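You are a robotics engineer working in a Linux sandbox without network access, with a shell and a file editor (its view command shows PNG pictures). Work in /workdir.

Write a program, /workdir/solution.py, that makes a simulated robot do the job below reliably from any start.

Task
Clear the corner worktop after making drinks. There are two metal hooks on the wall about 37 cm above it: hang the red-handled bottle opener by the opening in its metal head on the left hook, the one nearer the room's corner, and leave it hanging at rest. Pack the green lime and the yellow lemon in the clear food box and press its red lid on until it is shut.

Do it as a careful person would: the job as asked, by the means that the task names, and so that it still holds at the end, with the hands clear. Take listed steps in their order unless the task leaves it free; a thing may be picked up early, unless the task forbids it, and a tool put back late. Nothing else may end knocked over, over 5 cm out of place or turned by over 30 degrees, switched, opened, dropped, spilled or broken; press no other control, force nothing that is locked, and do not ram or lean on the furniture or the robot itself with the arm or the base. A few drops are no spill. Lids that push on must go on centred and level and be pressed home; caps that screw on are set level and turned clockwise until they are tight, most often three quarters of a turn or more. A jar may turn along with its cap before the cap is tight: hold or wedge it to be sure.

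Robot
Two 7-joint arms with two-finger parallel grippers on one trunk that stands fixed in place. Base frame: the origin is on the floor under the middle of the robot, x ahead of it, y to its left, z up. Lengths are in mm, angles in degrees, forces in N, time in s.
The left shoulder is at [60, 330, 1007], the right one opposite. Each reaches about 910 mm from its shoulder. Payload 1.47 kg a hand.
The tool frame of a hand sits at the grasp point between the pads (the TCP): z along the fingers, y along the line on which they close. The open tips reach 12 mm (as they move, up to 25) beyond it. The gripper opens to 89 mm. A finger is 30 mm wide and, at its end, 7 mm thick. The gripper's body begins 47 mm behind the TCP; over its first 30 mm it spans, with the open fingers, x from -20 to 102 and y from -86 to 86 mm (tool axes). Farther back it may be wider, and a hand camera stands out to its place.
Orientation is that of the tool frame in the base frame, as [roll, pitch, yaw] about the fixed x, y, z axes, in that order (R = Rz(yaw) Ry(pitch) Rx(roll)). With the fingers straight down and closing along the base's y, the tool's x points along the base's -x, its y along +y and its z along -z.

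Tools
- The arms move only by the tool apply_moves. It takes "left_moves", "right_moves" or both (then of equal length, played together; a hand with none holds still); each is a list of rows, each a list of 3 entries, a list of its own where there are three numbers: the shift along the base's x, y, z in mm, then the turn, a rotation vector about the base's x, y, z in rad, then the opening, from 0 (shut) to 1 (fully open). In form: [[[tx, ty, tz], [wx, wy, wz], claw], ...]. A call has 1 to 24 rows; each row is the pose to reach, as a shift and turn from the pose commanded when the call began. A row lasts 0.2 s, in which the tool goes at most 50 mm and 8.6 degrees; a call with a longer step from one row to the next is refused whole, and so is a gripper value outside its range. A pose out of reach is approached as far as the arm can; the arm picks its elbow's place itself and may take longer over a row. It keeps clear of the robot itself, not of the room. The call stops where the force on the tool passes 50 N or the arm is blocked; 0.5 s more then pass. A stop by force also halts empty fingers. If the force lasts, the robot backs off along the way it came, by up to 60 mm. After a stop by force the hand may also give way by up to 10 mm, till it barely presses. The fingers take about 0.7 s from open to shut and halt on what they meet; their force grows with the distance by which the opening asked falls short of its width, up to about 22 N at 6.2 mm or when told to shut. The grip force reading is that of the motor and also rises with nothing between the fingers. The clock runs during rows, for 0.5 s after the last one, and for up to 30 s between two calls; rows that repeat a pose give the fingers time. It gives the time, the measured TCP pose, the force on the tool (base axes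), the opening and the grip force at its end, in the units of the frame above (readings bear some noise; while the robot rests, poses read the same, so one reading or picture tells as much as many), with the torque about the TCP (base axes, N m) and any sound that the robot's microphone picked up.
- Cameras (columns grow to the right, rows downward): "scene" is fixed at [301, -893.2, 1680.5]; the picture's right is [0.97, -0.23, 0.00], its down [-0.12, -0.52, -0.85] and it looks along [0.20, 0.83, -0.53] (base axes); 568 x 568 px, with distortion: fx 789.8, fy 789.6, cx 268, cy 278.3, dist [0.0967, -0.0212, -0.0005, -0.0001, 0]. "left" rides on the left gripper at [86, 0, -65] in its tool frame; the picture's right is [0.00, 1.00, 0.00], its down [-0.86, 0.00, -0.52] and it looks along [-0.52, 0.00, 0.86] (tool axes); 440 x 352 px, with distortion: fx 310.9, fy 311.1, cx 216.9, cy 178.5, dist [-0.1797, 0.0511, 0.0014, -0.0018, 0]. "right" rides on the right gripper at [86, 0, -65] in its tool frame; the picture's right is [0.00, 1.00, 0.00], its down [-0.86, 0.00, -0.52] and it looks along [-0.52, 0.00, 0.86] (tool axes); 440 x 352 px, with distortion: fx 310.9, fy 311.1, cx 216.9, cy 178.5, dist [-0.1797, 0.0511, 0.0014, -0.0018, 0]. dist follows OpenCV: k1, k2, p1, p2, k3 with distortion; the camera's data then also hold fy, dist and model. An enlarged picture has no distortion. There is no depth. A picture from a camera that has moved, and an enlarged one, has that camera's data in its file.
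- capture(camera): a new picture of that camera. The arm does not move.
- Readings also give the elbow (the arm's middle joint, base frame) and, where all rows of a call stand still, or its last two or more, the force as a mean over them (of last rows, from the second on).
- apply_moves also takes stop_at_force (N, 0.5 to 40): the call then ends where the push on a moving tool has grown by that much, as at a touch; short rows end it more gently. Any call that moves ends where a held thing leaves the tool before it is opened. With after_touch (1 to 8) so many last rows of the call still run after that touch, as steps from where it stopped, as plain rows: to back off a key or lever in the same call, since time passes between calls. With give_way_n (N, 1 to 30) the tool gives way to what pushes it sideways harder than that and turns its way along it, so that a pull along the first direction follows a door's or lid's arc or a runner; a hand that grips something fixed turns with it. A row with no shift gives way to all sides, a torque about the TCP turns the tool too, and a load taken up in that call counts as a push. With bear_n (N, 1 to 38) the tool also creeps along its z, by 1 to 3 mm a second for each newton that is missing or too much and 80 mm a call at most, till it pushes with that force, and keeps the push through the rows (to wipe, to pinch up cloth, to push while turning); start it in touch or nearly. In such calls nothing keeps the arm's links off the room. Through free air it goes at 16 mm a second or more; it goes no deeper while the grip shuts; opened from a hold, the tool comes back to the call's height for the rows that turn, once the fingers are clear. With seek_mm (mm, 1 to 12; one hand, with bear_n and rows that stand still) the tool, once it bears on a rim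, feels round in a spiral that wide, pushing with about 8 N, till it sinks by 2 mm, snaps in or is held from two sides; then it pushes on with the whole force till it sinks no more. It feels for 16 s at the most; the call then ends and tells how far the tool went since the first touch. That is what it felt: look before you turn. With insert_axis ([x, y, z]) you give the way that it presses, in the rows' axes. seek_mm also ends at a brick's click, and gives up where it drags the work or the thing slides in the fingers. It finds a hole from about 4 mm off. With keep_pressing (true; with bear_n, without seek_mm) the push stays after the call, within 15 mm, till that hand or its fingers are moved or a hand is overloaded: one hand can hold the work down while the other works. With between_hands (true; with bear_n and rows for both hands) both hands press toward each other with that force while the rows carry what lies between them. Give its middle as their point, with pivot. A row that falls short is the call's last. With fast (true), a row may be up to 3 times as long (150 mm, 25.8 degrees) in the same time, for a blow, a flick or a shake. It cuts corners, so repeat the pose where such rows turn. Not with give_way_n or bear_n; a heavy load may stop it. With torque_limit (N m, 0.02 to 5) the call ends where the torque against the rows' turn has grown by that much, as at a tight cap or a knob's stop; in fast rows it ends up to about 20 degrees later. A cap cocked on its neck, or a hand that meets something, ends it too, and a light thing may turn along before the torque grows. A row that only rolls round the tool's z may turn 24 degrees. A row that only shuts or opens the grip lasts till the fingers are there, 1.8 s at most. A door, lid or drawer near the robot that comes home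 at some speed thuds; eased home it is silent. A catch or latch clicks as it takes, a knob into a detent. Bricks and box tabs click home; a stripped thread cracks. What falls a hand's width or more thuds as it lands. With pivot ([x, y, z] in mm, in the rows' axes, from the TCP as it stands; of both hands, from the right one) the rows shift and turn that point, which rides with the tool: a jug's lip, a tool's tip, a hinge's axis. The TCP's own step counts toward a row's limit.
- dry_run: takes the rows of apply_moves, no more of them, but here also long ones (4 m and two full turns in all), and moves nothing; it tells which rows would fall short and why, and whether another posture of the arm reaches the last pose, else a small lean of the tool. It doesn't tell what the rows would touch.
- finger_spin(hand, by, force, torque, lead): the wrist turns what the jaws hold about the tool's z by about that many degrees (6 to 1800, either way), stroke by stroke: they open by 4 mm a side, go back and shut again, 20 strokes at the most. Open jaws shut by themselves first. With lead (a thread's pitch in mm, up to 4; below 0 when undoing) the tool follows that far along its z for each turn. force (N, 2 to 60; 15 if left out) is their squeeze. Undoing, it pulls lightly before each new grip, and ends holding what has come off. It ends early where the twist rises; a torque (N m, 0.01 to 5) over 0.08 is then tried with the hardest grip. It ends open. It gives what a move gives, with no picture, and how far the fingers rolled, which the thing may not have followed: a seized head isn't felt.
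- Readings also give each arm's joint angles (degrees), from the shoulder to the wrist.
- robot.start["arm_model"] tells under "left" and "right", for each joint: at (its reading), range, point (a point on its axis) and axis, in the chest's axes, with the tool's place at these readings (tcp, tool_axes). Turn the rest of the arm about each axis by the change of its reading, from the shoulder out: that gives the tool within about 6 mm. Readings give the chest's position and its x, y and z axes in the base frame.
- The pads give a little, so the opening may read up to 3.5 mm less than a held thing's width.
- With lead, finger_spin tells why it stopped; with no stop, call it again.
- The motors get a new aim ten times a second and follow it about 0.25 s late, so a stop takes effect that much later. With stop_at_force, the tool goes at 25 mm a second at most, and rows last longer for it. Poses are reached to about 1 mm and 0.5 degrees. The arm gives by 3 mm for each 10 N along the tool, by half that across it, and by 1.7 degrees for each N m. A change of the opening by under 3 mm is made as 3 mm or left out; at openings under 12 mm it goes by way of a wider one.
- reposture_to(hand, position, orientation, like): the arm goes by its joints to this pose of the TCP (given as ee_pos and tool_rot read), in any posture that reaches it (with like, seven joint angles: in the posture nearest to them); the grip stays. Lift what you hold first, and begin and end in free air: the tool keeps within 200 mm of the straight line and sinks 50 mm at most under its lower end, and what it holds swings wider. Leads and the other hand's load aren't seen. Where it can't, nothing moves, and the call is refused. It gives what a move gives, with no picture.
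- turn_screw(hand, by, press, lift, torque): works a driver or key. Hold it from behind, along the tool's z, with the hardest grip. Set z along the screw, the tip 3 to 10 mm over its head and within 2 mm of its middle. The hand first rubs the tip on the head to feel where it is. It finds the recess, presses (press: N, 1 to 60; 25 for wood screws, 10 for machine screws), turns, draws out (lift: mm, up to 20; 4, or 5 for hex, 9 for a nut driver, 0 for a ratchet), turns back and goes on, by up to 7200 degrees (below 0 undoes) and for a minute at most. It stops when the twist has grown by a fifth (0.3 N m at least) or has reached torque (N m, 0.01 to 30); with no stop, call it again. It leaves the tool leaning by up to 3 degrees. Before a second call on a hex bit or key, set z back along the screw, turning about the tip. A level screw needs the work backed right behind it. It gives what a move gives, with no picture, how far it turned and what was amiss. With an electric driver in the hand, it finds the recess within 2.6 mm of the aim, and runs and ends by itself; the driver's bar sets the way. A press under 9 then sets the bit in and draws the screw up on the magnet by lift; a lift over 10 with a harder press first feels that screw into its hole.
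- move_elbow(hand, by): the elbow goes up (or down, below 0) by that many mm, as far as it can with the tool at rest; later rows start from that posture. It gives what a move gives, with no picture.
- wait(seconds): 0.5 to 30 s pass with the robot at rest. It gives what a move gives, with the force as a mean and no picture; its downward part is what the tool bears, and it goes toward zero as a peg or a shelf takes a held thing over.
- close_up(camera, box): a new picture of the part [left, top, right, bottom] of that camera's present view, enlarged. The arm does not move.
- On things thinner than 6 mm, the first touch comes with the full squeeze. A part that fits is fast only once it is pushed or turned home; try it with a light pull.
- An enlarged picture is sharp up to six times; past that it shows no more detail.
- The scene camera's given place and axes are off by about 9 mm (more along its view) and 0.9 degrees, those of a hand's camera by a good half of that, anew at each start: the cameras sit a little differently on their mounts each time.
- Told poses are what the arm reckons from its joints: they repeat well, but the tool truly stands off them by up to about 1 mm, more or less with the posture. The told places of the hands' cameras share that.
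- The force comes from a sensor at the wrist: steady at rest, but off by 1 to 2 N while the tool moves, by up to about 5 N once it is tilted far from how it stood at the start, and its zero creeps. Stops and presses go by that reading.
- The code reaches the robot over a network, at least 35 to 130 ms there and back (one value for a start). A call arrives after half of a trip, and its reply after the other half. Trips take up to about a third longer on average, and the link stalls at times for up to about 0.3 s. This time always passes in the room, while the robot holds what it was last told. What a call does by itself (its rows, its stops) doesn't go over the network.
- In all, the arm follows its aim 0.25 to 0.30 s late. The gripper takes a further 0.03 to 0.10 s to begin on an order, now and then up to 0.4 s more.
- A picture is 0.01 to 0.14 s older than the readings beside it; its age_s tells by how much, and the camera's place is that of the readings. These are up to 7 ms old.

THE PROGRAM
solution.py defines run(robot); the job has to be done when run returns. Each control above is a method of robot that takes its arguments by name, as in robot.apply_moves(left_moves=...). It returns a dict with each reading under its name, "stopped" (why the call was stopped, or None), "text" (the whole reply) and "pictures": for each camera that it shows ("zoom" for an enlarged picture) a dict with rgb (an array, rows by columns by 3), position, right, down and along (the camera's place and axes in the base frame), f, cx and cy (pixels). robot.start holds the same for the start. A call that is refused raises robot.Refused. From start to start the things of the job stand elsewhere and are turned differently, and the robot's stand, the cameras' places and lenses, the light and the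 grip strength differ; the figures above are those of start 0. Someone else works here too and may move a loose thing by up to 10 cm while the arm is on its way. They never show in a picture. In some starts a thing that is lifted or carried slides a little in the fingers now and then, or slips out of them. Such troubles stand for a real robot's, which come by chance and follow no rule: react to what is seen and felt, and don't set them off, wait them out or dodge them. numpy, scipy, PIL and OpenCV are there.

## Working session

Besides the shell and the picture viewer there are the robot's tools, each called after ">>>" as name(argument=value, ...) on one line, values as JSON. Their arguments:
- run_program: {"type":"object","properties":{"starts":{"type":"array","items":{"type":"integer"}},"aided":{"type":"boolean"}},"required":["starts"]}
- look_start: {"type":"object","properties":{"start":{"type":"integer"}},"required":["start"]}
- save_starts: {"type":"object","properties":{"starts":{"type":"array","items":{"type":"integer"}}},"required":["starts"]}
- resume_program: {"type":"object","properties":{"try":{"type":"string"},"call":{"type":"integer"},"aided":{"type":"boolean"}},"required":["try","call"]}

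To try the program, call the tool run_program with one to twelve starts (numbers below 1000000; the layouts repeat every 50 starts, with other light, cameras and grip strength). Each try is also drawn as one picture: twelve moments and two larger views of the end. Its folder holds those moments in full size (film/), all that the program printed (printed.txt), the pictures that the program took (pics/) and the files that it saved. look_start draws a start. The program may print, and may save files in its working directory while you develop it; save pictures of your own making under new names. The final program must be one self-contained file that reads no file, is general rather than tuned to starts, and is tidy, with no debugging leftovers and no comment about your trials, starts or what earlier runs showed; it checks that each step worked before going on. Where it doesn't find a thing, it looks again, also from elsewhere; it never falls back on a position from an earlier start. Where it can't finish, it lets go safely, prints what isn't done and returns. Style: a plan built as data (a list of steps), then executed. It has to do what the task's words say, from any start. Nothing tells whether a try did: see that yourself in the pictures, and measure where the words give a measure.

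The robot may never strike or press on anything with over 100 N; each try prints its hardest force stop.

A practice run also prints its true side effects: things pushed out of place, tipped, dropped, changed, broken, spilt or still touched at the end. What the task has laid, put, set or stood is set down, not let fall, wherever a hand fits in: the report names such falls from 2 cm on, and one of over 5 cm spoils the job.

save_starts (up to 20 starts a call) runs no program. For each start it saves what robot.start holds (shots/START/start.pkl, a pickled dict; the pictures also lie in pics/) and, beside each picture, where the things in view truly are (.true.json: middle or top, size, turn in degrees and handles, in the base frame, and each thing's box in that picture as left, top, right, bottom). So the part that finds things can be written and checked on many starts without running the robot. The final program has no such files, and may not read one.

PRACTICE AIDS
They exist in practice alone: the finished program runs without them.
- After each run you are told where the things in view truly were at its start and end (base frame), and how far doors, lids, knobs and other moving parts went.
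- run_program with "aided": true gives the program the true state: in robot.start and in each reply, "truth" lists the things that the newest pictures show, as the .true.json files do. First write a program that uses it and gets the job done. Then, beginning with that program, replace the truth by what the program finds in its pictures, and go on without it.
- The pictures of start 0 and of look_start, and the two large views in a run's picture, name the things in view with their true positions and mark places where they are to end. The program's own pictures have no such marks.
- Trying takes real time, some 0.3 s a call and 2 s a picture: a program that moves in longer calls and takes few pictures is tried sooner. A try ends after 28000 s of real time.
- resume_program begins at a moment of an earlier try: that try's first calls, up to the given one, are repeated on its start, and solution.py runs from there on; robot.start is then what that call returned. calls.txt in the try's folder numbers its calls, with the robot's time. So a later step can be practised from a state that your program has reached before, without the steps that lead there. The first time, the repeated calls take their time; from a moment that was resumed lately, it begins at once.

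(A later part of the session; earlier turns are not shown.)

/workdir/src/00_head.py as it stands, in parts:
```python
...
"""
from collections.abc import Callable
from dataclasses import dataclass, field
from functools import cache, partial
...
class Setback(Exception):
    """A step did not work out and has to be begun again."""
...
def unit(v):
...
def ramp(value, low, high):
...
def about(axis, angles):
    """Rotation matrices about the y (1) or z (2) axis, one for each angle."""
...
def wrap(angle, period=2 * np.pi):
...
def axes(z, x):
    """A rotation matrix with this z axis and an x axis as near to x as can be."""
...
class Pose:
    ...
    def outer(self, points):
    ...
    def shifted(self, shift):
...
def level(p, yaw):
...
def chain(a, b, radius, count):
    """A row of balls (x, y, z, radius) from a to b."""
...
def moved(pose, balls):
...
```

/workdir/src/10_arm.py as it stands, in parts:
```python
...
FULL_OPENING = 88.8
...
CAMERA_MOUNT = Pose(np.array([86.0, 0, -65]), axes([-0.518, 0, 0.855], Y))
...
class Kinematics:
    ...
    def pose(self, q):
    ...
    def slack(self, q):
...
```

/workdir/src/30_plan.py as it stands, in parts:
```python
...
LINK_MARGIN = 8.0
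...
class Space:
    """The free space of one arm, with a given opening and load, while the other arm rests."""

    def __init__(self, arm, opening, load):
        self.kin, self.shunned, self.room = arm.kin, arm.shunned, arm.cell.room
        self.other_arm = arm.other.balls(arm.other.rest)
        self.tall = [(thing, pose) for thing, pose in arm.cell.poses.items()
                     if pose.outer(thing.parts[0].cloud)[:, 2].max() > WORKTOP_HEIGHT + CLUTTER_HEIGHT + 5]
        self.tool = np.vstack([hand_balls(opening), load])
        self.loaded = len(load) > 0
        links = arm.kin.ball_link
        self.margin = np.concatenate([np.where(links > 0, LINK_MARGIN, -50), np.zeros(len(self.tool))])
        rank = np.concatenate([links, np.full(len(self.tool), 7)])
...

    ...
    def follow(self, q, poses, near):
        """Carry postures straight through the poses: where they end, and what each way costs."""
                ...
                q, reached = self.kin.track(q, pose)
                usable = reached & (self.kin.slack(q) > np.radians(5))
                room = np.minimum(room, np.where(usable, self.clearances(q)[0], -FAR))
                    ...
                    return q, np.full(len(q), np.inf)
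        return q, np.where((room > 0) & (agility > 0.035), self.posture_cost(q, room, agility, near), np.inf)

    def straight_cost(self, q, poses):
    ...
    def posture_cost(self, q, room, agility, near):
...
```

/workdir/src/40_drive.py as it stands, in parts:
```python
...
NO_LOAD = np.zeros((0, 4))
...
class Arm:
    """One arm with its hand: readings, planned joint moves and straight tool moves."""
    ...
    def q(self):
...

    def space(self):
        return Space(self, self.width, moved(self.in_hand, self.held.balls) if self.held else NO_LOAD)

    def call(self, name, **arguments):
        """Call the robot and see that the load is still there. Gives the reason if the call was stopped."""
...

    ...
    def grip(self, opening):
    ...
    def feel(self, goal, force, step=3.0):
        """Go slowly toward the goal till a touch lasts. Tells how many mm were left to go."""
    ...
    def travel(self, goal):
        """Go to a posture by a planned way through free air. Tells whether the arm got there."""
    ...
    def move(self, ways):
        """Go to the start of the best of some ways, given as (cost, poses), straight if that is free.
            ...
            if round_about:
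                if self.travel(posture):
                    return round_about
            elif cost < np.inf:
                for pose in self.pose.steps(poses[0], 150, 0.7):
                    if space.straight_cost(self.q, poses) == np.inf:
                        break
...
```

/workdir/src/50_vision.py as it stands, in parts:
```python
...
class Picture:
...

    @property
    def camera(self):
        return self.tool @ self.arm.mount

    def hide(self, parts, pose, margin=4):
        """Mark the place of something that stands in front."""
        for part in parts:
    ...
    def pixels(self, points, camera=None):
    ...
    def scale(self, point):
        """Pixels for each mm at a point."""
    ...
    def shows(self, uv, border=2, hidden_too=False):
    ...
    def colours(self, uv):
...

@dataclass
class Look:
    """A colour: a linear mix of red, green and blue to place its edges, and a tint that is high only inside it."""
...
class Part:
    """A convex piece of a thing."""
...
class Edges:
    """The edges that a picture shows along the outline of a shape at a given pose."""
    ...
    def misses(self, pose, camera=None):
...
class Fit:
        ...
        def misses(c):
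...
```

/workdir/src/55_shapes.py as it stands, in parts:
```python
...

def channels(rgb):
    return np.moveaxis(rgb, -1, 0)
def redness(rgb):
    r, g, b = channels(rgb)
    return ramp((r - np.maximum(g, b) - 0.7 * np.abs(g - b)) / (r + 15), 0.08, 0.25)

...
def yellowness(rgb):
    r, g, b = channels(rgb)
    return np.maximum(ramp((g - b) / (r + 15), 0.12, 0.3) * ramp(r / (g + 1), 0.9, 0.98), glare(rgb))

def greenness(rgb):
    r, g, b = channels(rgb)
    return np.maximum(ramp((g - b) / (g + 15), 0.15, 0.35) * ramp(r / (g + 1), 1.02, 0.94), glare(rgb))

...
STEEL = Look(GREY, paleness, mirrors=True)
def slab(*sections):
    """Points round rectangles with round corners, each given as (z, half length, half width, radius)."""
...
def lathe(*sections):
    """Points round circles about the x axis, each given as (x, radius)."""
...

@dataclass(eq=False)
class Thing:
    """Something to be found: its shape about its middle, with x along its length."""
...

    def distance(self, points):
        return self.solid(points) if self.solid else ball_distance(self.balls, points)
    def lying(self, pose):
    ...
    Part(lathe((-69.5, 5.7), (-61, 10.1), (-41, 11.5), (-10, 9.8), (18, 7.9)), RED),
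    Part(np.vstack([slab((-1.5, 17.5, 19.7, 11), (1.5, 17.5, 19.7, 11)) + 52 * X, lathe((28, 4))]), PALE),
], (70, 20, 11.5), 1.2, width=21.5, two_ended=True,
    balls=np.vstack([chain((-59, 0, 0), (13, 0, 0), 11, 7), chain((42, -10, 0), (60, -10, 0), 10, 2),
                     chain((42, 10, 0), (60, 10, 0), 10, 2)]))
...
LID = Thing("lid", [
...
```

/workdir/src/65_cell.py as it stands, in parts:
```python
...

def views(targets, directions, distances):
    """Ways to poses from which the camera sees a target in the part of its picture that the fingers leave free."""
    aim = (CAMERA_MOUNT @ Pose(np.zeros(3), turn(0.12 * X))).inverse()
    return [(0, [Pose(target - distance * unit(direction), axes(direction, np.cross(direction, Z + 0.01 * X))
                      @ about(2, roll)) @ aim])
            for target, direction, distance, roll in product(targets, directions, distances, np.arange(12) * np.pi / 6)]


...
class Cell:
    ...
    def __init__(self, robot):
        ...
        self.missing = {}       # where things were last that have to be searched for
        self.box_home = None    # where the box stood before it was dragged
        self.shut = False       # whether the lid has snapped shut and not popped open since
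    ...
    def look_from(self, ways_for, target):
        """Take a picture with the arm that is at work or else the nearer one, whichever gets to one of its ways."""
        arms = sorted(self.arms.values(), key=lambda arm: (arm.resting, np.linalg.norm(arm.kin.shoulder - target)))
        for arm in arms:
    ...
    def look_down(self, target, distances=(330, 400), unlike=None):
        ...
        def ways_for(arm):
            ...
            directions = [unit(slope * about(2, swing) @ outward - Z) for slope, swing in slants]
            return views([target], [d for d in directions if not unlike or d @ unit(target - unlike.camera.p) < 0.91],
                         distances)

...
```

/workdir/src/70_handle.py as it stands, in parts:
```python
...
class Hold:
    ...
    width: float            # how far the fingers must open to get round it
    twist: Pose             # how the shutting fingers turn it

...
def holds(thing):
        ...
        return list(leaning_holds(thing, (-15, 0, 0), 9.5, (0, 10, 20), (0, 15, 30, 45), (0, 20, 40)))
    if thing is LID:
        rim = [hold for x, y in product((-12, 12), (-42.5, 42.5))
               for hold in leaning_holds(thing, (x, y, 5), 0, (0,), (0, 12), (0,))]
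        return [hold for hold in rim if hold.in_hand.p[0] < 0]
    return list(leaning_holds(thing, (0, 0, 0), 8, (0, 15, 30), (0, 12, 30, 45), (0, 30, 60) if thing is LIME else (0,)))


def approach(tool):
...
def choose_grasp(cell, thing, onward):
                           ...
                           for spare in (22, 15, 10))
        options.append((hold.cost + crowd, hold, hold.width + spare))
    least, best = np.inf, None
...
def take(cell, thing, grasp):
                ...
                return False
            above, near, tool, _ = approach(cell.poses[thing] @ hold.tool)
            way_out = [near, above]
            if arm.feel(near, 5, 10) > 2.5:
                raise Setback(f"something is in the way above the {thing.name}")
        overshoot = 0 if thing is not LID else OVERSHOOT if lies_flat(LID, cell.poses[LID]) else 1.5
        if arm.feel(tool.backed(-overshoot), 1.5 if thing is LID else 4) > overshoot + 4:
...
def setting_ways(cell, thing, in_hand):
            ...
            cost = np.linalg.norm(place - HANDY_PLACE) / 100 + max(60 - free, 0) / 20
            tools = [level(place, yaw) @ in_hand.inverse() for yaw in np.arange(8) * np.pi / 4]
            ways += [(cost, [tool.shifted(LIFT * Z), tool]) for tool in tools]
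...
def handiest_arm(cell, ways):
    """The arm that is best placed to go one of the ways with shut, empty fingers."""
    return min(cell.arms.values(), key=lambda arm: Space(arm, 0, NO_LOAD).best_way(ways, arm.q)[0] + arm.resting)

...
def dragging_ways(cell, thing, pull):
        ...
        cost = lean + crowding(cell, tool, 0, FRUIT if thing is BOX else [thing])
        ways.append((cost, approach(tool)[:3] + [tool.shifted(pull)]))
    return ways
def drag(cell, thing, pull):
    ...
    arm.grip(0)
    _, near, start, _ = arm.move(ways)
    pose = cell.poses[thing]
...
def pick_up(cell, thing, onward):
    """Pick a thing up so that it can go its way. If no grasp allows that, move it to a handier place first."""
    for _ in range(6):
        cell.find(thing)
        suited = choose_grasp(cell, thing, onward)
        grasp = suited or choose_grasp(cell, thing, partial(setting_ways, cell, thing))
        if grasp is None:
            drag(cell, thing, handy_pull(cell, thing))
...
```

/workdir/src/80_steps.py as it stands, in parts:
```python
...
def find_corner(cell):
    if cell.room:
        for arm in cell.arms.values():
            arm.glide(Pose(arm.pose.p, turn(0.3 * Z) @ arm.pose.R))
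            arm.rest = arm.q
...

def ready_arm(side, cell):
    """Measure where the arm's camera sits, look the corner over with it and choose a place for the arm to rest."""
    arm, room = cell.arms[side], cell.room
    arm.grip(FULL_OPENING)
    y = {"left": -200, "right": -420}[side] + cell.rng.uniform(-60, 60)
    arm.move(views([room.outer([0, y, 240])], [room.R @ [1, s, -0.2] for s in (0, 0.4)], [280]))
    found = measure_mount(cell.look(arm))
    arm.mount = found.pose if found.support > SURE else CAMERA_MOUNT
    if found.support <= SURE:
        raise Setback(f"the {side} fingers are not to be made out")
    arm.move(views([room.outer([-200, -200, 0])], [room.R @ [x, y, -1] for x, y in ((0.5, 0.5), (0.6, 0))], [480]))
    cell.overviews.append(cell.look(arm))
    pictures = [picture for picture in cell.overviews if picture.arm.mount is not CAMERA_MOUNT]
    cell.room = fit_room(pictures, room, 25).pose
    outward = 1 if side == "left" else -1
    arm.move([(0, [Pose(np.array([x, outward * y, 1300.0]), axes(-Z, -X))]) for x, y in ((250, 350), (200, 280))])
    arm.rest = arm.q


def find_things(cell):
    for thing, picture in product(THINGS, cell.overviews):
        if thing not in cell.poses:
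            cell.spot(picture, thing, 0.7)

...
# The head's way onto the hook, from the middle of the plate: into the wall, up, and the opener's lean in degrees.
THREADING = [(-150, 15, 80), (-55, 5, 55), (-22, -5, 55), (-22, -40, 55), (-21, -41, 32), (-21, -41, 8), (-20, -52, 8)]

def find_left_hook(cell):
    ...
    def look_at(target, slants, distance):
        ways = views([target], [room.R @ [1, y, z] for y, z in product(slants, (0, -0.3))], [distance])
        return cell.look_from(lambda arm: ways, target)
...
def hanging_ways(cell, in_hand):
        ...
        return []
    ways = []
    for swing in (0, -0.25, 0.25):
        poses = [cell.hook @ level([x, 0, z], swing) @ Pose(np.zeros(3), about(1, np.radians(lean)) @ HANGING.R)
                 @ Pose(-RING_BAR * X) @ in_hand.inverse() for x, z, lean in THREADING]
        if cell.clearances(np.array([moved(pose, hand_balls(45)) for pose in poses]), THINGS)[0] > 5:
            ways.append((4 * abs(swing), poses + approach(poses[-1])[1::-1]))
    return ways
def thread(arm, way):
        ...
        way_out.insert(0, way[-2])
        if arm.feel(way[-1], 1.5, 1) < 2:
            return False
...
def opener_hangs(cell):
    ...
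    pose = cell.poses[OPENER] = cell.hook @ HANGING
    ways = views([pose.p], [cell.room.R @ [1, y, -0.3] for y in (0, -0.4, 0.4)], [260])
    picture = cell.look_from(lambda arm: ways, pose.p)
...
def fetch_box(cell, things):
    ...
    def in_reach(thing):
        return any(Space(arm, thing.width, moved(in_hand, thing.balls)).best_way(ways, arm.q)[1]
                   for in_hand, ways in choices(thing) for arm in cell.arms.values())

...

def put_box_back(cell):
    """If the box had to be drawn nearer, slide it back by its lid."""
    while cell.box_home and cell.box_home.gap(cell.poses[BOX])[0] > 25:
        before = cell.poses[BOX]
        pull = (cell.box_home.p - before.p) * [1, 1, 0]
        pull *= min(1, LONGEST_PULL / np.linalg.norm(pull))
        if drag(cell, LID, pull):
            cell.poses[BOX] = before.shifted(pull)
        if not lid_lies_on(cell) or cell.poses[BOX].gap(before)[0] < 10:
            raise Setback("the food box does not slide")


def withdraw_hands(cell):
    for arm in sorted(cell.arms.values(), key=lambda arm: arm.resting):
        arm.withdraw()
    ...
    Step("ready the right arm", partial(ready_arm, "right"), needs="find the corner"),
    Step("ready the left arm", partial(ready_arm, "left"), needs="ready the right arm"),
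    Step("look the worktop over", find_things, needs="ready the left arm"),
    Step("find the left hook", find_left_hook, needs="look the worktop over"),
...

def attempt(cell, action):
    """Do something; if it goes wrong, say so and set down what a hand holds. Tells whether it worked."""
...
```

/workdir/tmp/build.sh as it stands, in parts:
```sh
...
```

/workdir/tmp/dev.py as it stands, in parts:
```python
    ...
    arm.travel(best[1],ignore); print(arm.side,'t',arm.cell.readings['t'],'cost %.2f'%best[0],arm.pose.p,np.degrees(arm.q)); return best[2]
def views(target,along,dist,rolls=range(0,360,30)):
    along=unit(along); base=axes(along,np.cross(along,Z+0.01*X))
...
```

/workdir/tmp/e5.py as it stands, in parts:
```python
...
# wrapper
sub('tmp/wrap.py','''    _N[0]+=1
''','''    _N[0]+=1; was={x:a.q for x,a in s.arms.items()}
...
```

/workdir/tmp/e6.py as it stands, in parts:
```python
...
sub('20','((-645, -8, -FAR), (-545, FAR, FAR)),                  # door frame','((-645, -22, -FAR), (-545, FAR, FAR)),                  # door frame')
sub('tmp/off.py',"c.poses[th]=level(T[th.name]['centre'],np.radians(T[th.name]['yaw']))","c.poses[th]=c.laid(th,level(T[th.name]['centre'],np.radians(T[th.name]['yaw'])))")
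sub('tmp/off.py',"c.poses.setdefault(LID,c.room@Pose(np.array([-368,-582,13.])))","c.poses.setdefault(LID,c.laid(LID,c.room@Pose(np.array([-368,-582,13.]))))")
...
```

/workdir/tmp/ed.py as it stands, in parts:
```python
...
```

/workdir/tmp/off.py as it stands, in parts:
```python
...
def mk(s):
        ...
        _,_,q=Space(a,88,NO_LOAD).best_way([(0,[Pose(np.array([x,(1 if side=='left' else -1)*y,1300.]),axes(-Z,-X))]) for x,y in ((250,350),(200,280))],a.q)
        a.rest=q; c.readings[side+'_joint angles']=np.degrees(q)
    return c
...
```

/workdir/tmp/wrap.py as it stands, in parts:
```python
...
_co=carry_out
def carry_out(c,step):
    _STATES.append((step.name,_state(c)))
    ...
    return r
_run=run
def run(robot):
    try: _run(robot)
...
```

View /workdir/tmp/m1.png

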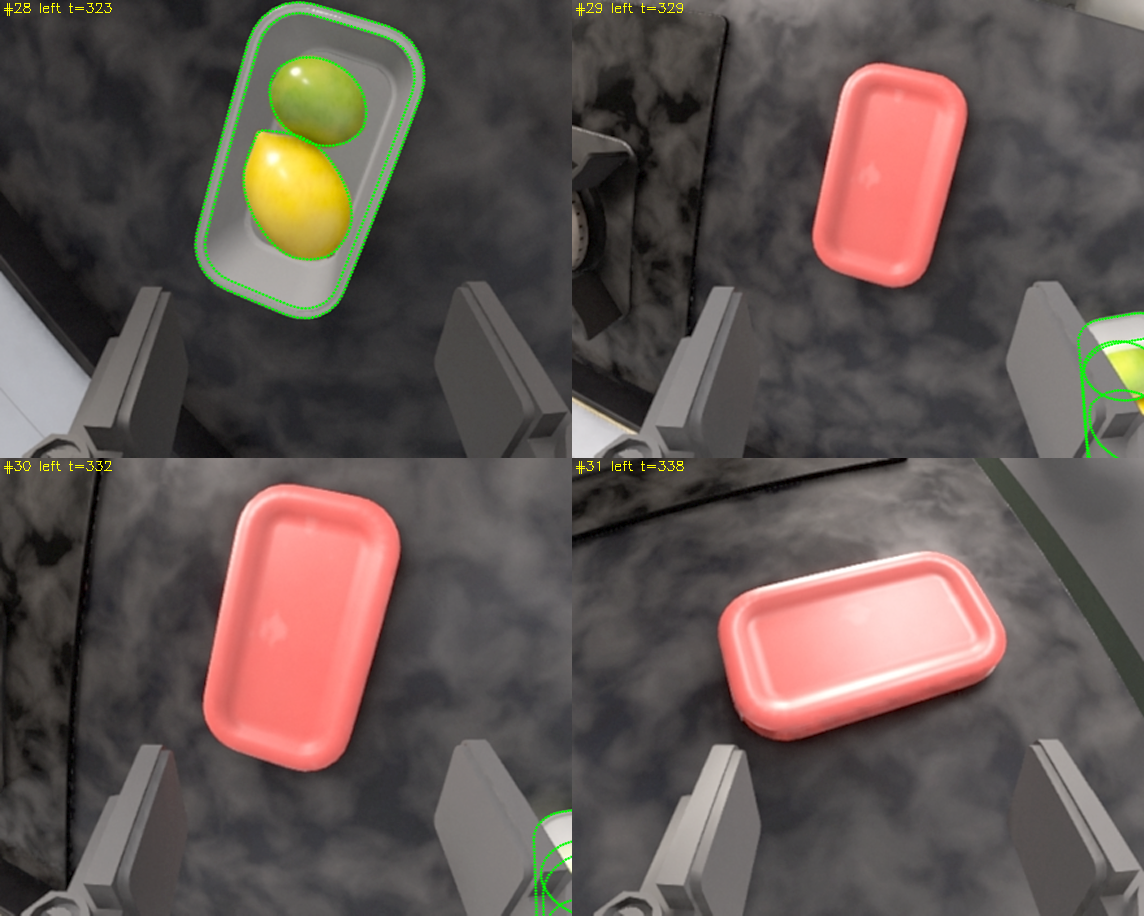

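```bash
cd /workdir/tmp && cat > q1.py <<'EOF'
from lg import *
st,P=load('033_start13')
for i in (29,30,31):
    f=search(P[i],LID,P[i].room); print(i,f.support,f.seen,f.pose.p-tp(P[i],LID).p)
f=flat_fit([P[30],P[31]],LID,[tp(P[30],LID)],8); print(f.support,f.seen)
EOF
python q1.py
cat > e10.py <<'EOF'
from ed import *
sub('00','from collections.abc import Callable\n','from collections import Counter\nfrom collections.abc import Callable\n')
between('55','    Part(np.vstack([slab((-1.5, 17.5','    balls=np.vstack([chain((-59','''    Part(np.vstack([slab((-1, 17.4, 20.5, 11), (1, 17.4, 20.5, 11)) + 52.4 * X, lathe((28, 4))]), STEEL),
], (70, 20, 9.3), 1.2, width=21.5, two_ended=True, tilt=-0.052,
''')
# leeway when a planned way is checked once more
sub('30','''    """The free space of one arm, with a given opening and load, while the other arm rests."""

    def __init__(self, arm, opening, load):
        self.kin, self.shunned, self.room = arm.kin, arm.shunned, arm.cell.room
''','''    """The free space of one arm, with a given opening and load, while the other arm rests.

    Ways are planned with full care; less of it uses up the margins that the plan has left.
    """

    def __init__(self, arm, opening, load, care=1.0):
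        self.kin, self.shunned, self.room, self.care = arm.kin, arm.shunned, arm.cell.room, care
''')
sub('30','np.where(links > 0, LINK_MARGIN, -50)','np.where(links > 0, LINK_MARGIN * (2 * care - 1), -50)')
sub('30','self.kin.slack(q) > np.radians(5))','self.kin.slack(q) > np.radians(5) * self.care)')
sub('30','''        return q, np.where((room > 0) & (agility > 0.035), self.posture_cost(q, room, agility, near), np.inf)
''','''        usable = (room > 0) & (agility > 0.035 * self.care)
        return q, np.where(usable, self.posture_cost(q, room, agility, near), np.inf)
''')
sub('40','''    def space(self):
        return Space(self, self.width, moved(self.in_hand, self.held.balls) if self.held else NO_LOAD)
''','''    def space(self, care=1.0):
        return Space(self, self.width, moved(self.in_hand, self.held.balls) if self.held else NO_LOAD, care)

    def can_follow(self, poses):
        """Whether the arm, as it stands now, gets through the poses in straight lines."""
        return self.space(0.5).follow(self.q[None], [self.pose] + poses, self.q)[1][0] < np.inf
''')
sub('40','''                if self.travel(posture):
                    return round_about
''','''                if self.travel(posture):
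                    if self.can_follow(round_about):
                        return round_about
                    self.shunned.append(posture)
''')
sub('65','''        self.box_home = None''','''        self.tries = Counter()  # how often each hold has been tried
        self.box_home = None''')
sub('70','@dataclass\nclass Hold:','@dataclass(eq=False)\nclass Hold:')
sub('70','    twist: Pose             # how the shutting fingers turn it','    twist: Pose             # how the shutting fingers turn or shift it')
between('70','    if thing is LID:\n        rim','    return list(leaning_holds(thing, (0, 0, 0)','''    if thing is LID:
        # By the rim. The outer finger has to meet it first: the inner one would tip the lid and ride over the rim.
        rim = [Hold(hold.cost, hold.tool, hold.width + 6, Pose(-3 * side * Y))
               for x, side in product((12, -12), (-1, 1))
               for hold in leaning_holds(thing, (x, 39.5 * side, 5), 0, (0,), (0, 12), (0,))]
        return [hold for hold in rim if hold.in_hand.p[0] < 0]
''')
sub('70','options.append((hold.cost + crowd, hold','options.append((hold.cost + crowd + cell.tries[hold] / 2, hold')
sub('70','''            above, near, tool, _ = approach(cell.poses[thing] @ hold.tool)
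            way_out = [near, above]
''','''            above, near, tool, lifted = approach(cell.poses[thing] @ hold.tool)
            if not arm.can_follow([near, tool, lifted]):
                return False
            way_out = [near, above]
''')
sub('70','''        overshoot = 0 if''','''        cell.tries[hold] += 1
        overshoot = 0 if''')
sub('70','tools = [level(place, yaw) @ in_hand','tools = [thing.lying(level(place, yaw)) @ in_hand')
sub('70','''        ways.append((cost, approach(tool)[:3] + [tool.shifted(pull)]))''','''        ways.append((cost, approach(tool)[:3] + approach(tool.shifted(pull))[2::-1]))''')
sub('70','    _, near, start, _ = arm.move(ways)','    near, start = arm.move(ways)[1:3]')
sub('70','''    for _ in range(6):
        cell.find(thing)
        suited = choose_grasp(cell, thing, onward)
        grasp = suited or choose_grasp(cell, thing, partial(setting_ways, cell, thing))
        if grasp is None:''','''    for count in range(7):
        cell.find(thing)
        suited = choose_grasp(cell, thing, onward)
        grasp = suited or choose_grasp(cell, thing, partial(setting_ways, cell, thing))
        if grasp is None or count == 4:''')
sub('80','(-20, -52, 8)]','(-20, -56, 8)]')
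sub('80','if arm.feel(way[-1], 1.5, 1) < 2:','if arm.feel(way[-1], 1.5, 1) < 1.5:')
between('80','def put_box_back','def withdraw_hands','''def put_box_back(cell):
    """If the box had to be drawn nearer, slide it back by its lid."""
    while cell.box_home:
        if not lid_lies_on(cell):
            cell.find(LID)
            cell.poses[BOX] = cell.laid(BOX, cell.poses[LID])
        before = cell.poses[BOX]
        gap = (cell.box_home.p - before.p) * [1, 1, 0]
        if np.linalg.norm(gap) < 30:
            return
        pull = unit(gap) * min(np.linalg.norm(gap) - 10, LONGEST_PULL)
        if drag(cell, LID, pull):
            cell.poses[BOX] = before.shifted(pull)
''')
EOF
python e10.py; grep -n "hold.twist" ../src/*
```

```text
29 0.8212488118979127 1.0 [-3.2 -1.8  1.6]
30 0.7559701016501991 1.0 [-2.4 -1.4  1.6]
31 0.4625432918372465 1.0 [-3.3  0.3  0.2]
0.577307134887481 1.0
../src/70_handle.py:77:    swept = moved(pose.shifted(3 * Z) @ hold.twist, thing.balls) if hold.twist.yaw else NO_LOAD
../src/70_handle.py:140:        arm.held, arm.in_hand = thing, arm.pose.inverse() @ cell.poses.pop(thing) @ hold.twist
```

```bash
cd /workdir/tmp && cat > q2.py <<'EOF'
from lg import *
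def vis(p,th,pose,sc=3,reach=3):
    e=Edges(p,th.parts,pose,reach); uv=p.pixels(pose.outer(e.points)); m=e.misses(pose)
    lo=np.maximum(uv.min(0)-15,0).astype(int); hi=(uv.max(0)+15).astype(int)
    im=cv2.resize(np.uint8(np.clip(p.rgb,0,255))[lo[1]:hi[1],lo[0]:hi[0]],None,fx=sc,fy=sc,interpolation=cv2.INTER_CUBIC)
    for a,b,w in zip(uv,e.edges,e.weights):
        cv2.circle(im,tuple(np.int32((a-lo+.5)*sc)),1,(0,255,0) if w>.5 else (0,0,255),-1)
        if w>.5: cv2.circle(im,tuple(np.int32((b-lo+.5)*sc)),1,(255,255,0),-1)
    out=np.zeros((760,760,3),np.uint8); out[:min(760,im.shape[0]),:min(760,im.shape[1])]=im[:760,:760]; return out[...,::-1].copy()
if __name__=='__main__':
    st,P=load('033_start13'); f=flat_fit([P[30],P[31]],LID,[tp(P[30],LID)],8)
    cv2.imwrite('m1.png',np.hstack([vis(P[i],LID,f.pose) for i in (30,31)]))
    print(f.pose.p-tp(P[30],LID).p,np.degrees(f.pose.yaw),P[30].truth['lid'])
EOF
python q2.py
```

```text
[-2.3 -1.5  1.7] 2.1484258060545227 {'name': 'lid', 'centre': [408.0, -13.0, 813.0], 'size': [170.0, 98.0, 17.0], 'yaw': 2.0, 'tilt': 3, 'foot_top_z': [800.0, 827.0]}
```

View /workdir/tmp/m1.png

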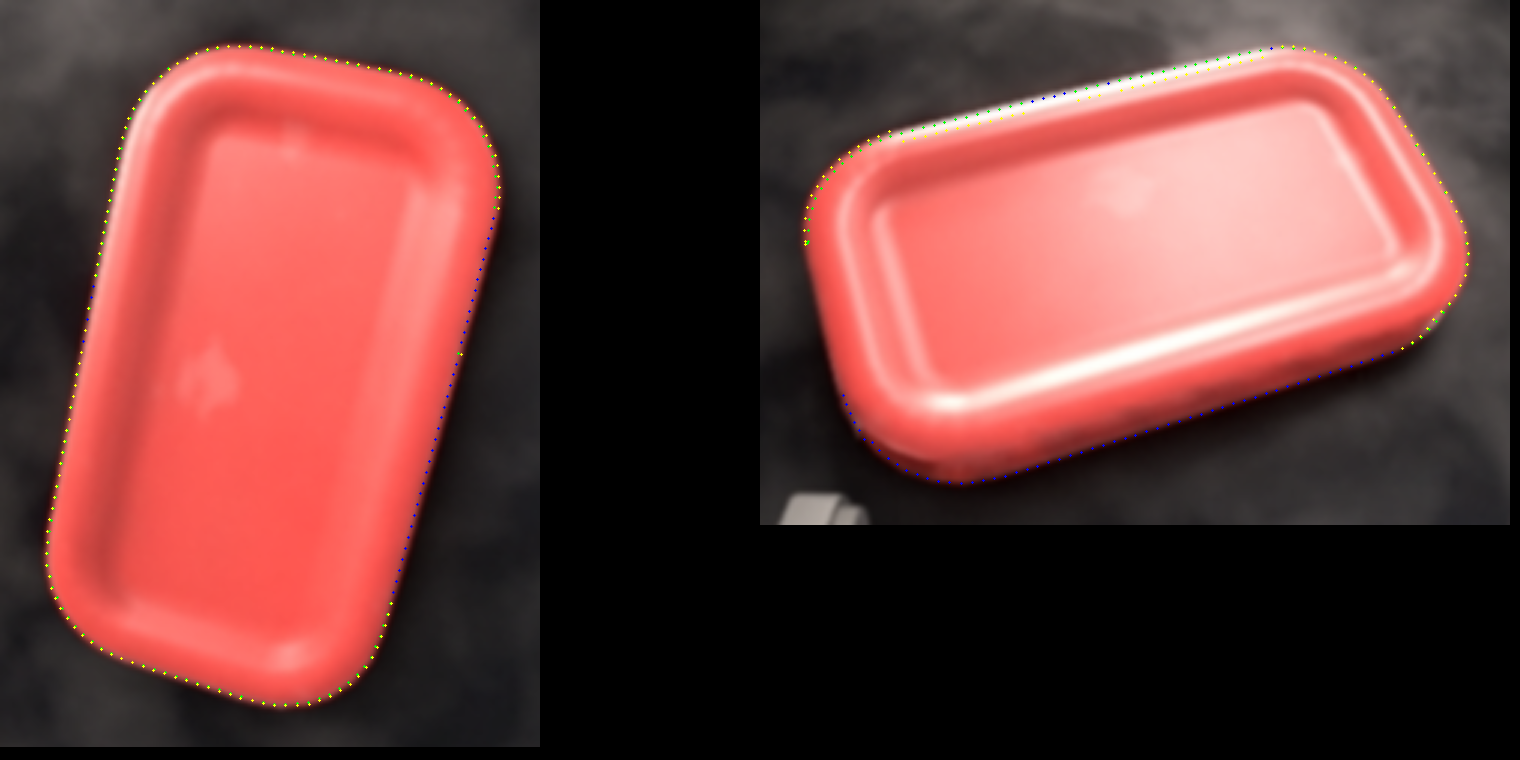

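```bash
cd /workdir/tmp && cat > q3.py <<'EOF'
from lg import *
st,P=load('033_start13'); f=flat_fit([P[30],P[31]],LID,[tp(P[30],LID)],8)
for i in (30,31):
    p=P[i]; e=Edges(p,LID.parts,f.pose,3); uv=p.pixels(f.pose.outer(e.points)); bad=np.nonzero(e.weights<.5)[0]
    for k in bad[[len(bad)//3,len(bad)//2]]:
        print(i,p.colours((uv[k]+np.arange(-3,8)[:,None]*e.normals[k])[None])[0].astype(int).tolist())
EOF
python q3.py
```

```text
30 [[230, 82, 78], [220, 81, 78], [204, 80, 78], [171, 70, 68], [118, 46, 45], [65, 22, 21], [35, 14, 13], [27, 17, 16], [27, 20, 20], [29, 23, 23], [31, 25, 26]]
30 [[227, 78, 75], [217, 78, 74], [198, 75, 72], [160, 61, 60], [104, 36, 35], [55, 16, 16], [31, 11, 11], [24, 14, 14], [23, 16, 17], [24, 18, 19], [26, 20, 20]]
31 [[137, 47, 46], [128, 47, 46], [105, 41, 40], [69, 24, 23], [36, 8, 7], [22, 4, 3], [20, 7, 6], [21, 9, 8], [22, 11, 10], [23, 13, 13], [25, 16, 15]]
31 [[121, 42, 40], [112, 42, 40], [91, 36, 34], [59, 20, 19], [32, 8, 8], [21, 6, 6], [19, 8, 8], [20, 10, 10], [21, 12, 12], [22, 14, 13], [24, 15, 15]]
```

```bash
cd /workdir/tmp && cat > ev2.py <<'EOF'
"""Fit quality on logged pictures, against the truth: ev2.py RUN..."""
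from lg import *
def one(run):
    st,P=load(run); out=[]
    for i,p in enumerate(P):
        for th in THINGS:
            t=tp(p,th)
            if not t or (p.held and p.held[0] is th) or t.p[2]>836 or p.truth[th.name]['tilt']>6 and th not in FRUIT: continue
            if p.scale(t.p)<0.7 or p.shows(p.pixels(t.outer(th.parts[0].cloud))).mean()<0.7: continue
            if th in (BOX,)+FRUIT and tp(p,LID) and tp(p,LID).p[2]>850: continue
            g=level([*t.p[:2],800+th.half[2]+(4 if th in FRUIT and t.p[2]>800+th.half[2]+2.5 else 0)],t.yaw)
            f=flat_fit([p],th,[g],8); out.append((th.name,run,i,f.support,np.linalg.norm((f.pose.p-t.p)[:2])))
    return out
if __name__=='__main__':
    from multiprocessing import Pool
    R=sum(Pool(2).map(one,sys.argv[1:]),[])
    for th in THINGS:
        r=[x for x in R if x[0]==th.name]; s=np.array([x[3] for x in r]); e=np.array([x[4] for x in r])
        print('%-14s n%3d support %s err %s'%(th.name,len(r),100*np.percentile(s,[0,5,25,50]),np.percentile(e,[50,90,100])),[(x[1][4:],x[2]) for x in sorted(r,key=lambda x:x[3])[:3]])
EOF
export OMP_NUM_THREADS=1; R="033_start5 033_start7 033_start13 030_start1 026_start0"; python ev2.py $R
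cat > e11.py <<'EOF'
from ed import *
sub('55','0.7 * np.abs(g - b)) / (r + 15)','0.7 * np.abs(g - b) - CAST) / (r + 15)')
sub('55','ramp((g - b) / (r + 15)','ramp((g - b - CAST) / (r + 15)')
sub('55','ramp((g - b) / (g + 15)','ramp((g - b - CAST) / (g + 15)')
sub('55','def channels(rgb):','CAST = 8.0      # so much colour a thing casts into its own shadow\n\n\ndef channels(rgb):')
EOF
python e11.py; python ev2.py $R
```

```text
food box       n 34 support [61.  73.5 92.1 98.2] err [1.2 2.4 3. ] [('start7', 22), ('start7', 28), ('start5', 39)]
lid            n 35 support [41.6 45.6 78.8 94.6] err [1.7 3.1 3.6] [('start13', 37), ('start7', 27), ('start13', 31)]
bottle opener  n 34 support [24.9 60.7 78.8 85.7] err [1.1 3.1 5.9] [('start5', 54), ('start5', 53), ('start5', 52)]
lime           n 51 support [50.5 61.8 78.9 87.8] err [2.2 3.6 4.6] [('start1', 35), ('start7', 28), ('start1', 22)]
lemon          n 22 support [56.2 59.9 78.5 83.7] err [1.9 4.7 5.4] [('start7', 25), ('start1', 34), ('start1', 31)]
food box       n 34 support [61.  73.5 92.1 98.2] err [1.2 2.4 3. ] [('start7', 22), ('start7', 28), ('start5', 39)]
lid            n 35 support [46.  66.1 91.1 97.8] err [1.7 3.  3.5] [('start7', 27), ('start0', 29), ('start5', 44)]
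bottle opener  n 34 support [26.1 61.4 80.1 86.3] err [ 1.1  3.5 63. ] [('start5', 54), ('start5', 53), ('start5', 35)]
lime           n 51 support [46.6 66.3 80.6 88.1] err [2.2 3.6 4.6] [('start1', 35), ('start1', 22), ('start7', 28)]
lemon          n 22 support [59.3 69.4 78.5 84.9] err [1.9 4.7 5.4] [('start1', 34), ('start1', 31), ('start7', 25)]
```

```bash
cd /workdir/tmp && cat > e12.py <<'EOF'
from ed import *
between('80','def ready_arm','def find_things','''def ready_arm(side, cell):
    """Measure where the arm's camera sits, look the corner over with it and choose a place for the arm to rest."""
    arm, room = cell.arms[side], cell.room
    arm.grip(FULL_OPENING)
    y = {"left": -200, "right": -420}[side] + cell.rng.uniform(-60, 60)
    arm.move(views([room.outer([0, y, 240])], [room.R @ [1, s, -0.2] for s in (0, 0.4)], (280, 380, 480))
             + views([room.outer([y / 2 - 130, 0, 240])], [room.R @ [s, 1, -0.2] for s in (0.4, 1)], (280, 380)))
    found = measure_mount(cell.look(arm))
    arm.mount = found.pose if found.support > SURE else CAMERA_MOUNT
    if found.support <= SURE:
        raise Setback(f"the {side} fingers are not to be made out")
    slants = [room.R @ [x, y, -1] for x, y in ((0.5, 0.5), (0.6, 0), (1, 0.5), (1, 0))]
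    arm.move(views([room.outer([-200, -200, 0])], slants, (480, 560)))
    cell.overviews.append(cell.look(arm))
    cell.room = fit_room([picture for picture in cell.overviews if picture.arm in cell.ready], room, 25).pose
    outward = 1 if side == "left" else -1
    arm.move([(0, [Pose(np.array([x, outward * y, 1300.0]), axes(-Z, -X))]) for x, y in ((250, 350), (200, 280))])
    arm.rest = arm.q


''')
sub('65','''    return [(0, [Pose(target - distance * unit(direction), axes(direction, np.cross(direction, Z + 0.01 * X))
                      @ about(2, roll)) @ aim])
            for target, direction, distance, roll in product(targets, directions, distances, np.arange(12) * np.pi / 6)]
''','''    ways = []
    for direction, distance, roll in product(unit(directions), distances, np.arange(12) * np.pi / 6):
        camera = Pose(target - distance * direction, axes(direction, np.cross(direction, Z + 0.01 * X)) @ about(2, roll))
        ways.append(((distance - distances[0]) / 200, [camera @ aim]))
    return ways
''')
sub('65','def views(targets, directions','def views(target, directions')
sub('65','''            return views([target], [d for d in directions if not unlike or d @ unit(target - unlike.camera.p) < 0.91],
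                         distances)''','''            novel = [d for d in directions if not unlike or d @ unit(target - unlike.camera.p) < 0.91]
            return views(target, novel, distances)''')
sub('80','views([room.outer([0, y, 240])],','views(room.outer([0, y, 240]),')
sub('80','views([room.outer([y / 2 - 130, 0, 240])],','views(room.outer([y / 2 - 130, 0, 240]),')
sub('80','views([room.outer([-200, -200, 0])],','views(room.outer([-200, -200, 0]),')
sub('80','views([target],','views(target,')
sub('80','views([pose.p],','views(pose.p,')
sub('65','''    def call(self, name, **arguments):''','''    @property
    def ready(self):
        """The arms whose cameras have been measured."""
        return [arm for arm in self.arms.values() if arm.mount is not CAMERA_MOUNT]

    def call(self, name, **arguments):''')
sub('65','arms = sorted(self.arms.values(), key=lambda arm: (arm.resting','arms = sorted(self.ready, key=lambda arm: (arm.resting')
sub('70','''        for arm in cell.arms.values():
            if cost + 2''','''        for arm in cell.ready:
            if cost + 2''')
sub('70','return min(cell.arms.values(), key=','return min(cell.ready, key=')
sub('80','for in_hand, ways in choices(thing) for arm in cell.arms.values())','for in_hand, ways in choices(thing) for arm in cell.ready)')
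sub('80','''def find_things(cell):
''','''def find_things(cell):
    if not cell.ready:
        raise Setback("neither arm is ready")
''')
sub('80','partial(ready_arm, "left"), needs="ready the right arm")','partial(ready_arm, "left"), needs="find the corner")')
sub('80','find_things, needs="ready the left arm")','find_things, needs="find the corner")')
between('80','def attempt(','def carry_out','''def tried(action, *arguments):
    """Do something, and say what stood in the way if it did not work. Tells whether it worked."""
    try:
        return action(*arguments) is not False
    except Exception as setback:
        print(f"Setback: {setback}.")
        return False


def attempt(cell, action):
    """Try an action, and set down what a hand still holds afterward."""
    worked = tried(action, cell)
    for arm in cell.arms.values():
        if arm.held:
            tried(set_down, cell, arm)
    return worked


''')
sub('55','''    def distance(self, points):''','''    def __repr__(self):
        return self.name

    def distance(self, points):''')
sub('tmp/wrap.py','_run=run\n','''_tried=tried
def tried(action,*a):
    def f(*a):
        try: return action(*a)
        except Exception as e:
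            if not isinstance(e,Setback) and type(e).__name__!='Refused': print('BUG',' | '.join('%s:%d'%(x.name,x.lineno) for x in _tb.extract_tb(e.__traceback__)[-5:]),repr(e)[:200])
            raise
    return _tried(f,*a)
_cf=Arm.can_follow
def _cf2(s,poses):
    r=_cf(s,poses)
    if not r: _p(s.cell,'   cannot follow',s.side,np.degrees(s.q).round())
    return r
Arm.can_follow=_cf2
_run=run
''')
sub('tmp/off.py',"        a.rest=q;","        a.mount=CAMERA_MOUNT@Pose(np.zeros(3)); a.rest=q;")
EOF
python e12.py; cd ..; tmp/build.sh tmp/wrap.py; cat tmp/geo.py | head -40; grep -n "def trueroom" -A8 tmp/vz.py
```

```text
import sys,json; sys.path.insert(0,'/workdir/tmp')
from kin import *
np.set_printoptions(precision=1,suppress=True,linewidth=150)
def truth(s):
    T={}
    for c in ['scene','left','right']:
        for t in json.load(open(f'/workdir/shots/{s}/pics/000_{c}.true.json'))['things']: T[t['name']]=t
    return T
def offset(s):
    T=truth(s)
    if 'left corner hook' in T: return np.array(T['left corner hook']['top'])-[853,158,1172]
    if 'light switch' in T: return np.array(T['light switch']['centre'])-[455,440,1236]
    return np.array(T['lid']['centre'])-[509,-130,813]
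def load(s): return pickle.load(open(f'/workdir/shots/{s}/start.pkl','rb'))
def roompic(s,c):
    p=dict(load(s)['pictures'][c]); p['position']=p['position']-offset(s); return p
def ray(pic,u,v):
    K=np.array([[pic['f'],0,pic['cx']],[0,pic.get('fy',pic['f']),pic['cy']],[0,0,1]])
    x,y=cv2.undistortPoints(np.array([[[u,v]]],float),K,np.array(pic.get('dist',[0.]*5),float))[0,0]
    d=pic['along']+x*pic['right']+y*pic['down']; return d/np.linalg.norm(d)
def hit(pic,u,v,ax,val):
    d=ray(pic,u,v); return pic['position']+d*(val-pic['position'][ax])/d[ax]
def tri(*obs):
    A=np.zeros((3,3));b=np.zeros(3)
    for pic,u,v in obs:
        d=ray(pic,u,v); M=np.eye(3)-np.outer(d,d); A+=M; b+=M@pic['position']
    X=np.linalg.solve(A,b); return X,[round(float(np.linalg.norm(np.cross(ray(p,u,v),X-p['position']))),1) for p,u,v in obs]
5:def trueroom(s):
6-    if s%50==39:
7-        R=about(2,np.radians(-45)); return Pose(np.array([856.5,-491,800])+R@np.array([877-853,452-158,0]),R)
8-    return Pose(np.array([877,452,800.])+geo.offset(s%50))
9-class FakeArm:
10-    def __init__(s,side): s.side=side; s.mount=CAMERA_MOUNT
11-    read=Arm.read; pose=Arm.pose
12-    def pic(s,data,rep,told=False):
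13-        s.cell=s; s.readings=rep; p=Picture(data,s); p.raw=data['rgb']
```

>>> run_program(starts=[5,39,14,16,36,3], aided=true)

```text
start 5: the program ran to its end; ended at 1018 s after 605 calls; force stops 0; side effects: none; picture: runs/034_start5/film.png
truly, at the start (base frame, mm): bottle opener middle [858.0, 261.0, 812.0], turned -89.0 degrees; left corner hook top [903.0, 108.0, 1172.0], turned -90.0 degrees; lime middle [496.0, 211.0, 823.0], turned -2.0 degrees; food box middle [715.0, 3.0, 830.0], turned 78.0 degrees; lemon middle [844.0, -234.0, 828.0], turned -180.0 degrees; light switch middle [505.0, 390.0, 1236.0], turned to 6.0 degrees (shut -6.0, open 6.0)
truly, at the end (base frame, mm): bottle opener middle [901.0, 107.0, 1108.0], turned -159.0 degrees; left corner hook top [903.0, 108.0, 1172.0], turned -90.0 degrees; lime middle [717.0, 38.0, 827.0], turned -18.0 degrees; food box middle [705.0, 8.0, 830.0], turned 73.0 degrees; light switch middle [505.0, 390.0, 1236.0], turned to 6.0 degrees (shut -6.0, open 6.0)
truly, parts that move: light switch turns from -6 (shut) to 6 (open) degrees: 6 at the start, 6 to 6 on the way, 6 at the end; left pan cupboard door turns from 0 (shut) to 88 (open) degrees: 0 at the start, 0 to 0 on the way, 0 at the end
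Setback: the left arm finds no free way.
END real 1089s

start 39: the program ran to its end; ended at 604 s after 376 calls; force stops 0; side effects: none; picture: runs/034_start39/film.png
truly, at the start (base frame, mm): bottle opener middle [818.0, -122.0, 812.0], turned 115.0 degrees; left corner hook top [856.0, -491.0, 1172.0], turned -135.0 degrees; lime middle [873.0, -235.0, 823.0], turned 138.0 degrees; food box middle [602.0, -144.0, 830.0], turned -23.0 degrees; lemon middle [642.0, -397.0, 828.0], turned -132.0 degrees; light switch middle [774.0, -11.0, 1236.0], turned to 6.0 degrees (shut -6.0, open 6.0)
truly, at the end (base frame, mm): bottle opener middle [855.0, -491.0, 1108.0], turned 131.0 degrees; left corner hook top [856.0, -491.0, 1172.0], turned -135.0 degrees; lime middle [583.0, -109.0, 827.0], turned 73.0 degrees; food box middle [610.0, -128.0, 830.0], turned -25.0 degrees; lemon middle [633.0, -135.0, 832.0], turned -65.0 degrees; right sliding door middle [432.0, 473.0, 969.0], slid to 0.0 (shut 0.0, open 560.0)
truly, parts that move: light switch turns from -6 (shut) to 6 (open) degrees: 6 at the start, 6 to 6 on the way, 6 at the end; right sliding door slides from 0 (shut) to 560 (open) mm: 0 at the start, 0 to 0 on the way, 0 at the end; left pan cupboard door turns from 0 (shut) to 88 (open) degrees: 0 at the start, 0 to 0 on the way, 0 at the end
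Setback: the lid does not settle on the box.
END real 684s

start 14: the program ran to its end; ended at 451 s after 290 calls; force stops 0; side effects: none; picture: runs/034_start14/film.png
truly, at the start (base frame, mm): bottle opener middle [732.0, -4.0, 812.0], turned 112.0 degrees; left corner hook top [803.0, 158.0, 1172.0], turned -90.0 degrees; lime middle [387.0, 262.0, 823.0], turned 6.0 degrees; food box middle [447.0, 65.0, 830.0], turned 135.0 degrees; lemon middle [593.0, -32.0, 828.0], turned -90.0 degrees; light switch middle [405.0, 440.0, 1236.0], turned to 6.0 degrees (shut -6.0, open 6.0)
truly, at the end (base frame, mm): bottle opener middle [802.0, 157.0, 1108.0], turned -141.0 degrees; left corner hook top [803.0, 158.0, 1172.0], turned -90.0 degrees; food box middle [452.0, 67.0, 830.0], turned 136.0 degrees; lemon middle [473.0, 45.0, 833.0], turned 9.0 degrees; light switch middle [405.0, 440.0, 1236.0], turned to 6.0 degrees (shut -6.0, open 6.0)
truly, parts that move: light switch turns from -6 (shut) to 6 (open) degrees: 6 at the start, 6 to 6 on the way, 6 at the end; left pan cupboard door turns from 0 (shut) to 88 (open) degrees: 0 at the start, 0 to 0 on the way, 0 at the end
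END real 464s

start 16: the program ran to its end; ended at 474 s after 314 calls; force stops 0; side effects: none; picture: runs/034_start16/film.png
truly, at the start (base frame, mm): bottle opener middle [489.0, 502.0, 812.0], turned 179.0 degrees; left corner hook top [753.0, 258.0, 1172.0], turned -90.0 degrees; lime middle [390.0, 268.0, 823.0], turned 90.0 degrees; food box middle [305.0, 206.0, 830.0], turned 92.0 degrees; lemon middle [682.0, 236.0, 828.0], turned -5.0 degrees; light switch middle [355.0, 540.0, 1236.0], turned to 6.0 degrees (shut -6.0, open 6.0); lid middle [409.0, -30.0, 813.0], turned 0.0 degrees
truly, at the end (base frame, mm): bottle opener middle [489.0, 502.0, 812.0], turned 179.0 degrees; left corner hook top [753.0, 258.0, 1172.0], turned -90.0 degrees; food box middle [306.0, 206.0, 830.0], turned 91.0 degrees; light switch middle [355.0, 540.0, 1236.0], turned to 6.0 degrees (shut -6.0, open 6.0)
truly, parts that move: light switch turns from -6 (shut) to 6 (open) degrees: 6 at the start, 6 to 6 on the way, 6 at the end
Setback: the fingers do not get round the bottle opener.
Setback: the fingers do not get round the bottle opener.
Setback: the fingers do not get round the bottle opener.
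Setback: the fingers do not get round the bottle opener.
Setback: the fingers do not get round the bottle opener.
Setback: the fingers do not get round the bottle opener.
Not done: hang the bottle opener.
END real 472s

start 36: the program ran to its end; ended at 403 s after 275 calls; force stops 0; side effects: none; picture: runs/034_start36/film.png
truly, at the start (base frame, mm): bottle opener middle [623.0, 318.0, 812.0], turned 86.0 degrees; left corner hook top [803.0, 158.0, 1172.0], turned -90.0 degrees; lime middle [328.0, 284.0, 823.0], turned 1.0 degrees; food box middle [626.0, -16.0, 830.0], turned -2.0 degrees; lemon middle [667.0, -242.0, 828.0], turned 94.0 degrees
truly, at the end (base frame, mm): bottle opener middle [623.0, 318.0, 812.0], turned 86.0 degrees; left corner hook top [803.0, 158.0, 1172.0], turned -90.0 degrees; food box middle [630.0, -19.0, 830.0], turned -3.0 degrees
truly, parts that move: left pan cupboard door turns from 0 (shut) to 88 (open) degrees: 0 at the start, 0 to 0 on the way, 0 at the end; right pan cupboard door turns from 0 (shut) to 100 (open) degrees: 0 at the start, 0 to 0 on the way, 0 at the end
Setback: the two hooks are not to be seen.
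Setback: the two hooks are not to be seen.
Setback: the two hooks are not to be seen.
Setback: the two hooks are not to be seen.
Setback: the two hooks are not to be seen.
Setback: the two hooks are not to be seen.
Not done: find the left hook.
Not done: hang the bottle opener.
Setback: the lid slipped out of the hand.
END real 432s

start 3: the program ran to its end; ended at 1259 s after 833 calls; force stops 0; side effects: food box/cap on the floor; picture: runs/034_start3/film.png
truly, at the start (base frame, mm): bottle opener middle [762.0, 400.0, 812.0], turned -97.0 degrees; left corner hook top [853.0, 208.0, 1172.0], turned -90.0 degrees; lime middle [472.0, 384.0, 823.0], turned 176.0 degrees; food box middle [406.0, 116.0, 830.0], turned 108.0 degrees; lemon middle [741.0, 96.0, 828.0], turned -88.0 degrees; light switch middle [455.0, 490.0, 1236.0], turned to 6.0 degrees (shut -6.0, open 6.0)
truly, at the end (base frame, mm): bottle opener middle [693.0, 175.0, 807.0], turned 158.0 degrees; left corner hook top [853.0, 208.0, 1172.0], turned -90.0 degrees; lime middle [399.0, 151.0, 827.0], turned 29.0 degrees; food box middle [407.0, 117.0, 830.0], turned 109.0 degrees; lemon middle [411.0, 95.0, 833.0], turned 54.0 degrees; light switch middle [455.0, 490.0, 1236.0], turned to 6.0 degrees (shut -6.0, open 6.0)
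truly, parts that move: light switch turns from -6 (shut) to 6 (open) degrees: 6 at the start, 6 to 6 on the way, 6 at the end; left pan cupboard door turns from 0 (shut) to 88 (open) degrees: 0 at the start, 0 to 0 on the way, 0 at the end
Setback: the bottle opener slipped out of the hand.
Setback: the bottle opener slipped out of the hand.
Setback: the bottle opener slipped out of the hand.
Setback: the bottle opener slipped out of the hand.
Setback: the bottle opener slipped out of the hand.
Setback: the bottle opener slipped out of the hand.
Not done: hang the bottle opener.
Setback: the lid slipped out of the hand.
Setback: the lid is nowhere to be seen.
Setback: the lid is nowhere to be seen.
Setback: the lid is nowhere to be seen.
Setback: the lid is nowhere to be seen.
Setback: the lid is nowhere to be seen.
Not done: put the lid on.
Not done: press the lid shut.
Not done: put the food box back.
END real 1200s
```

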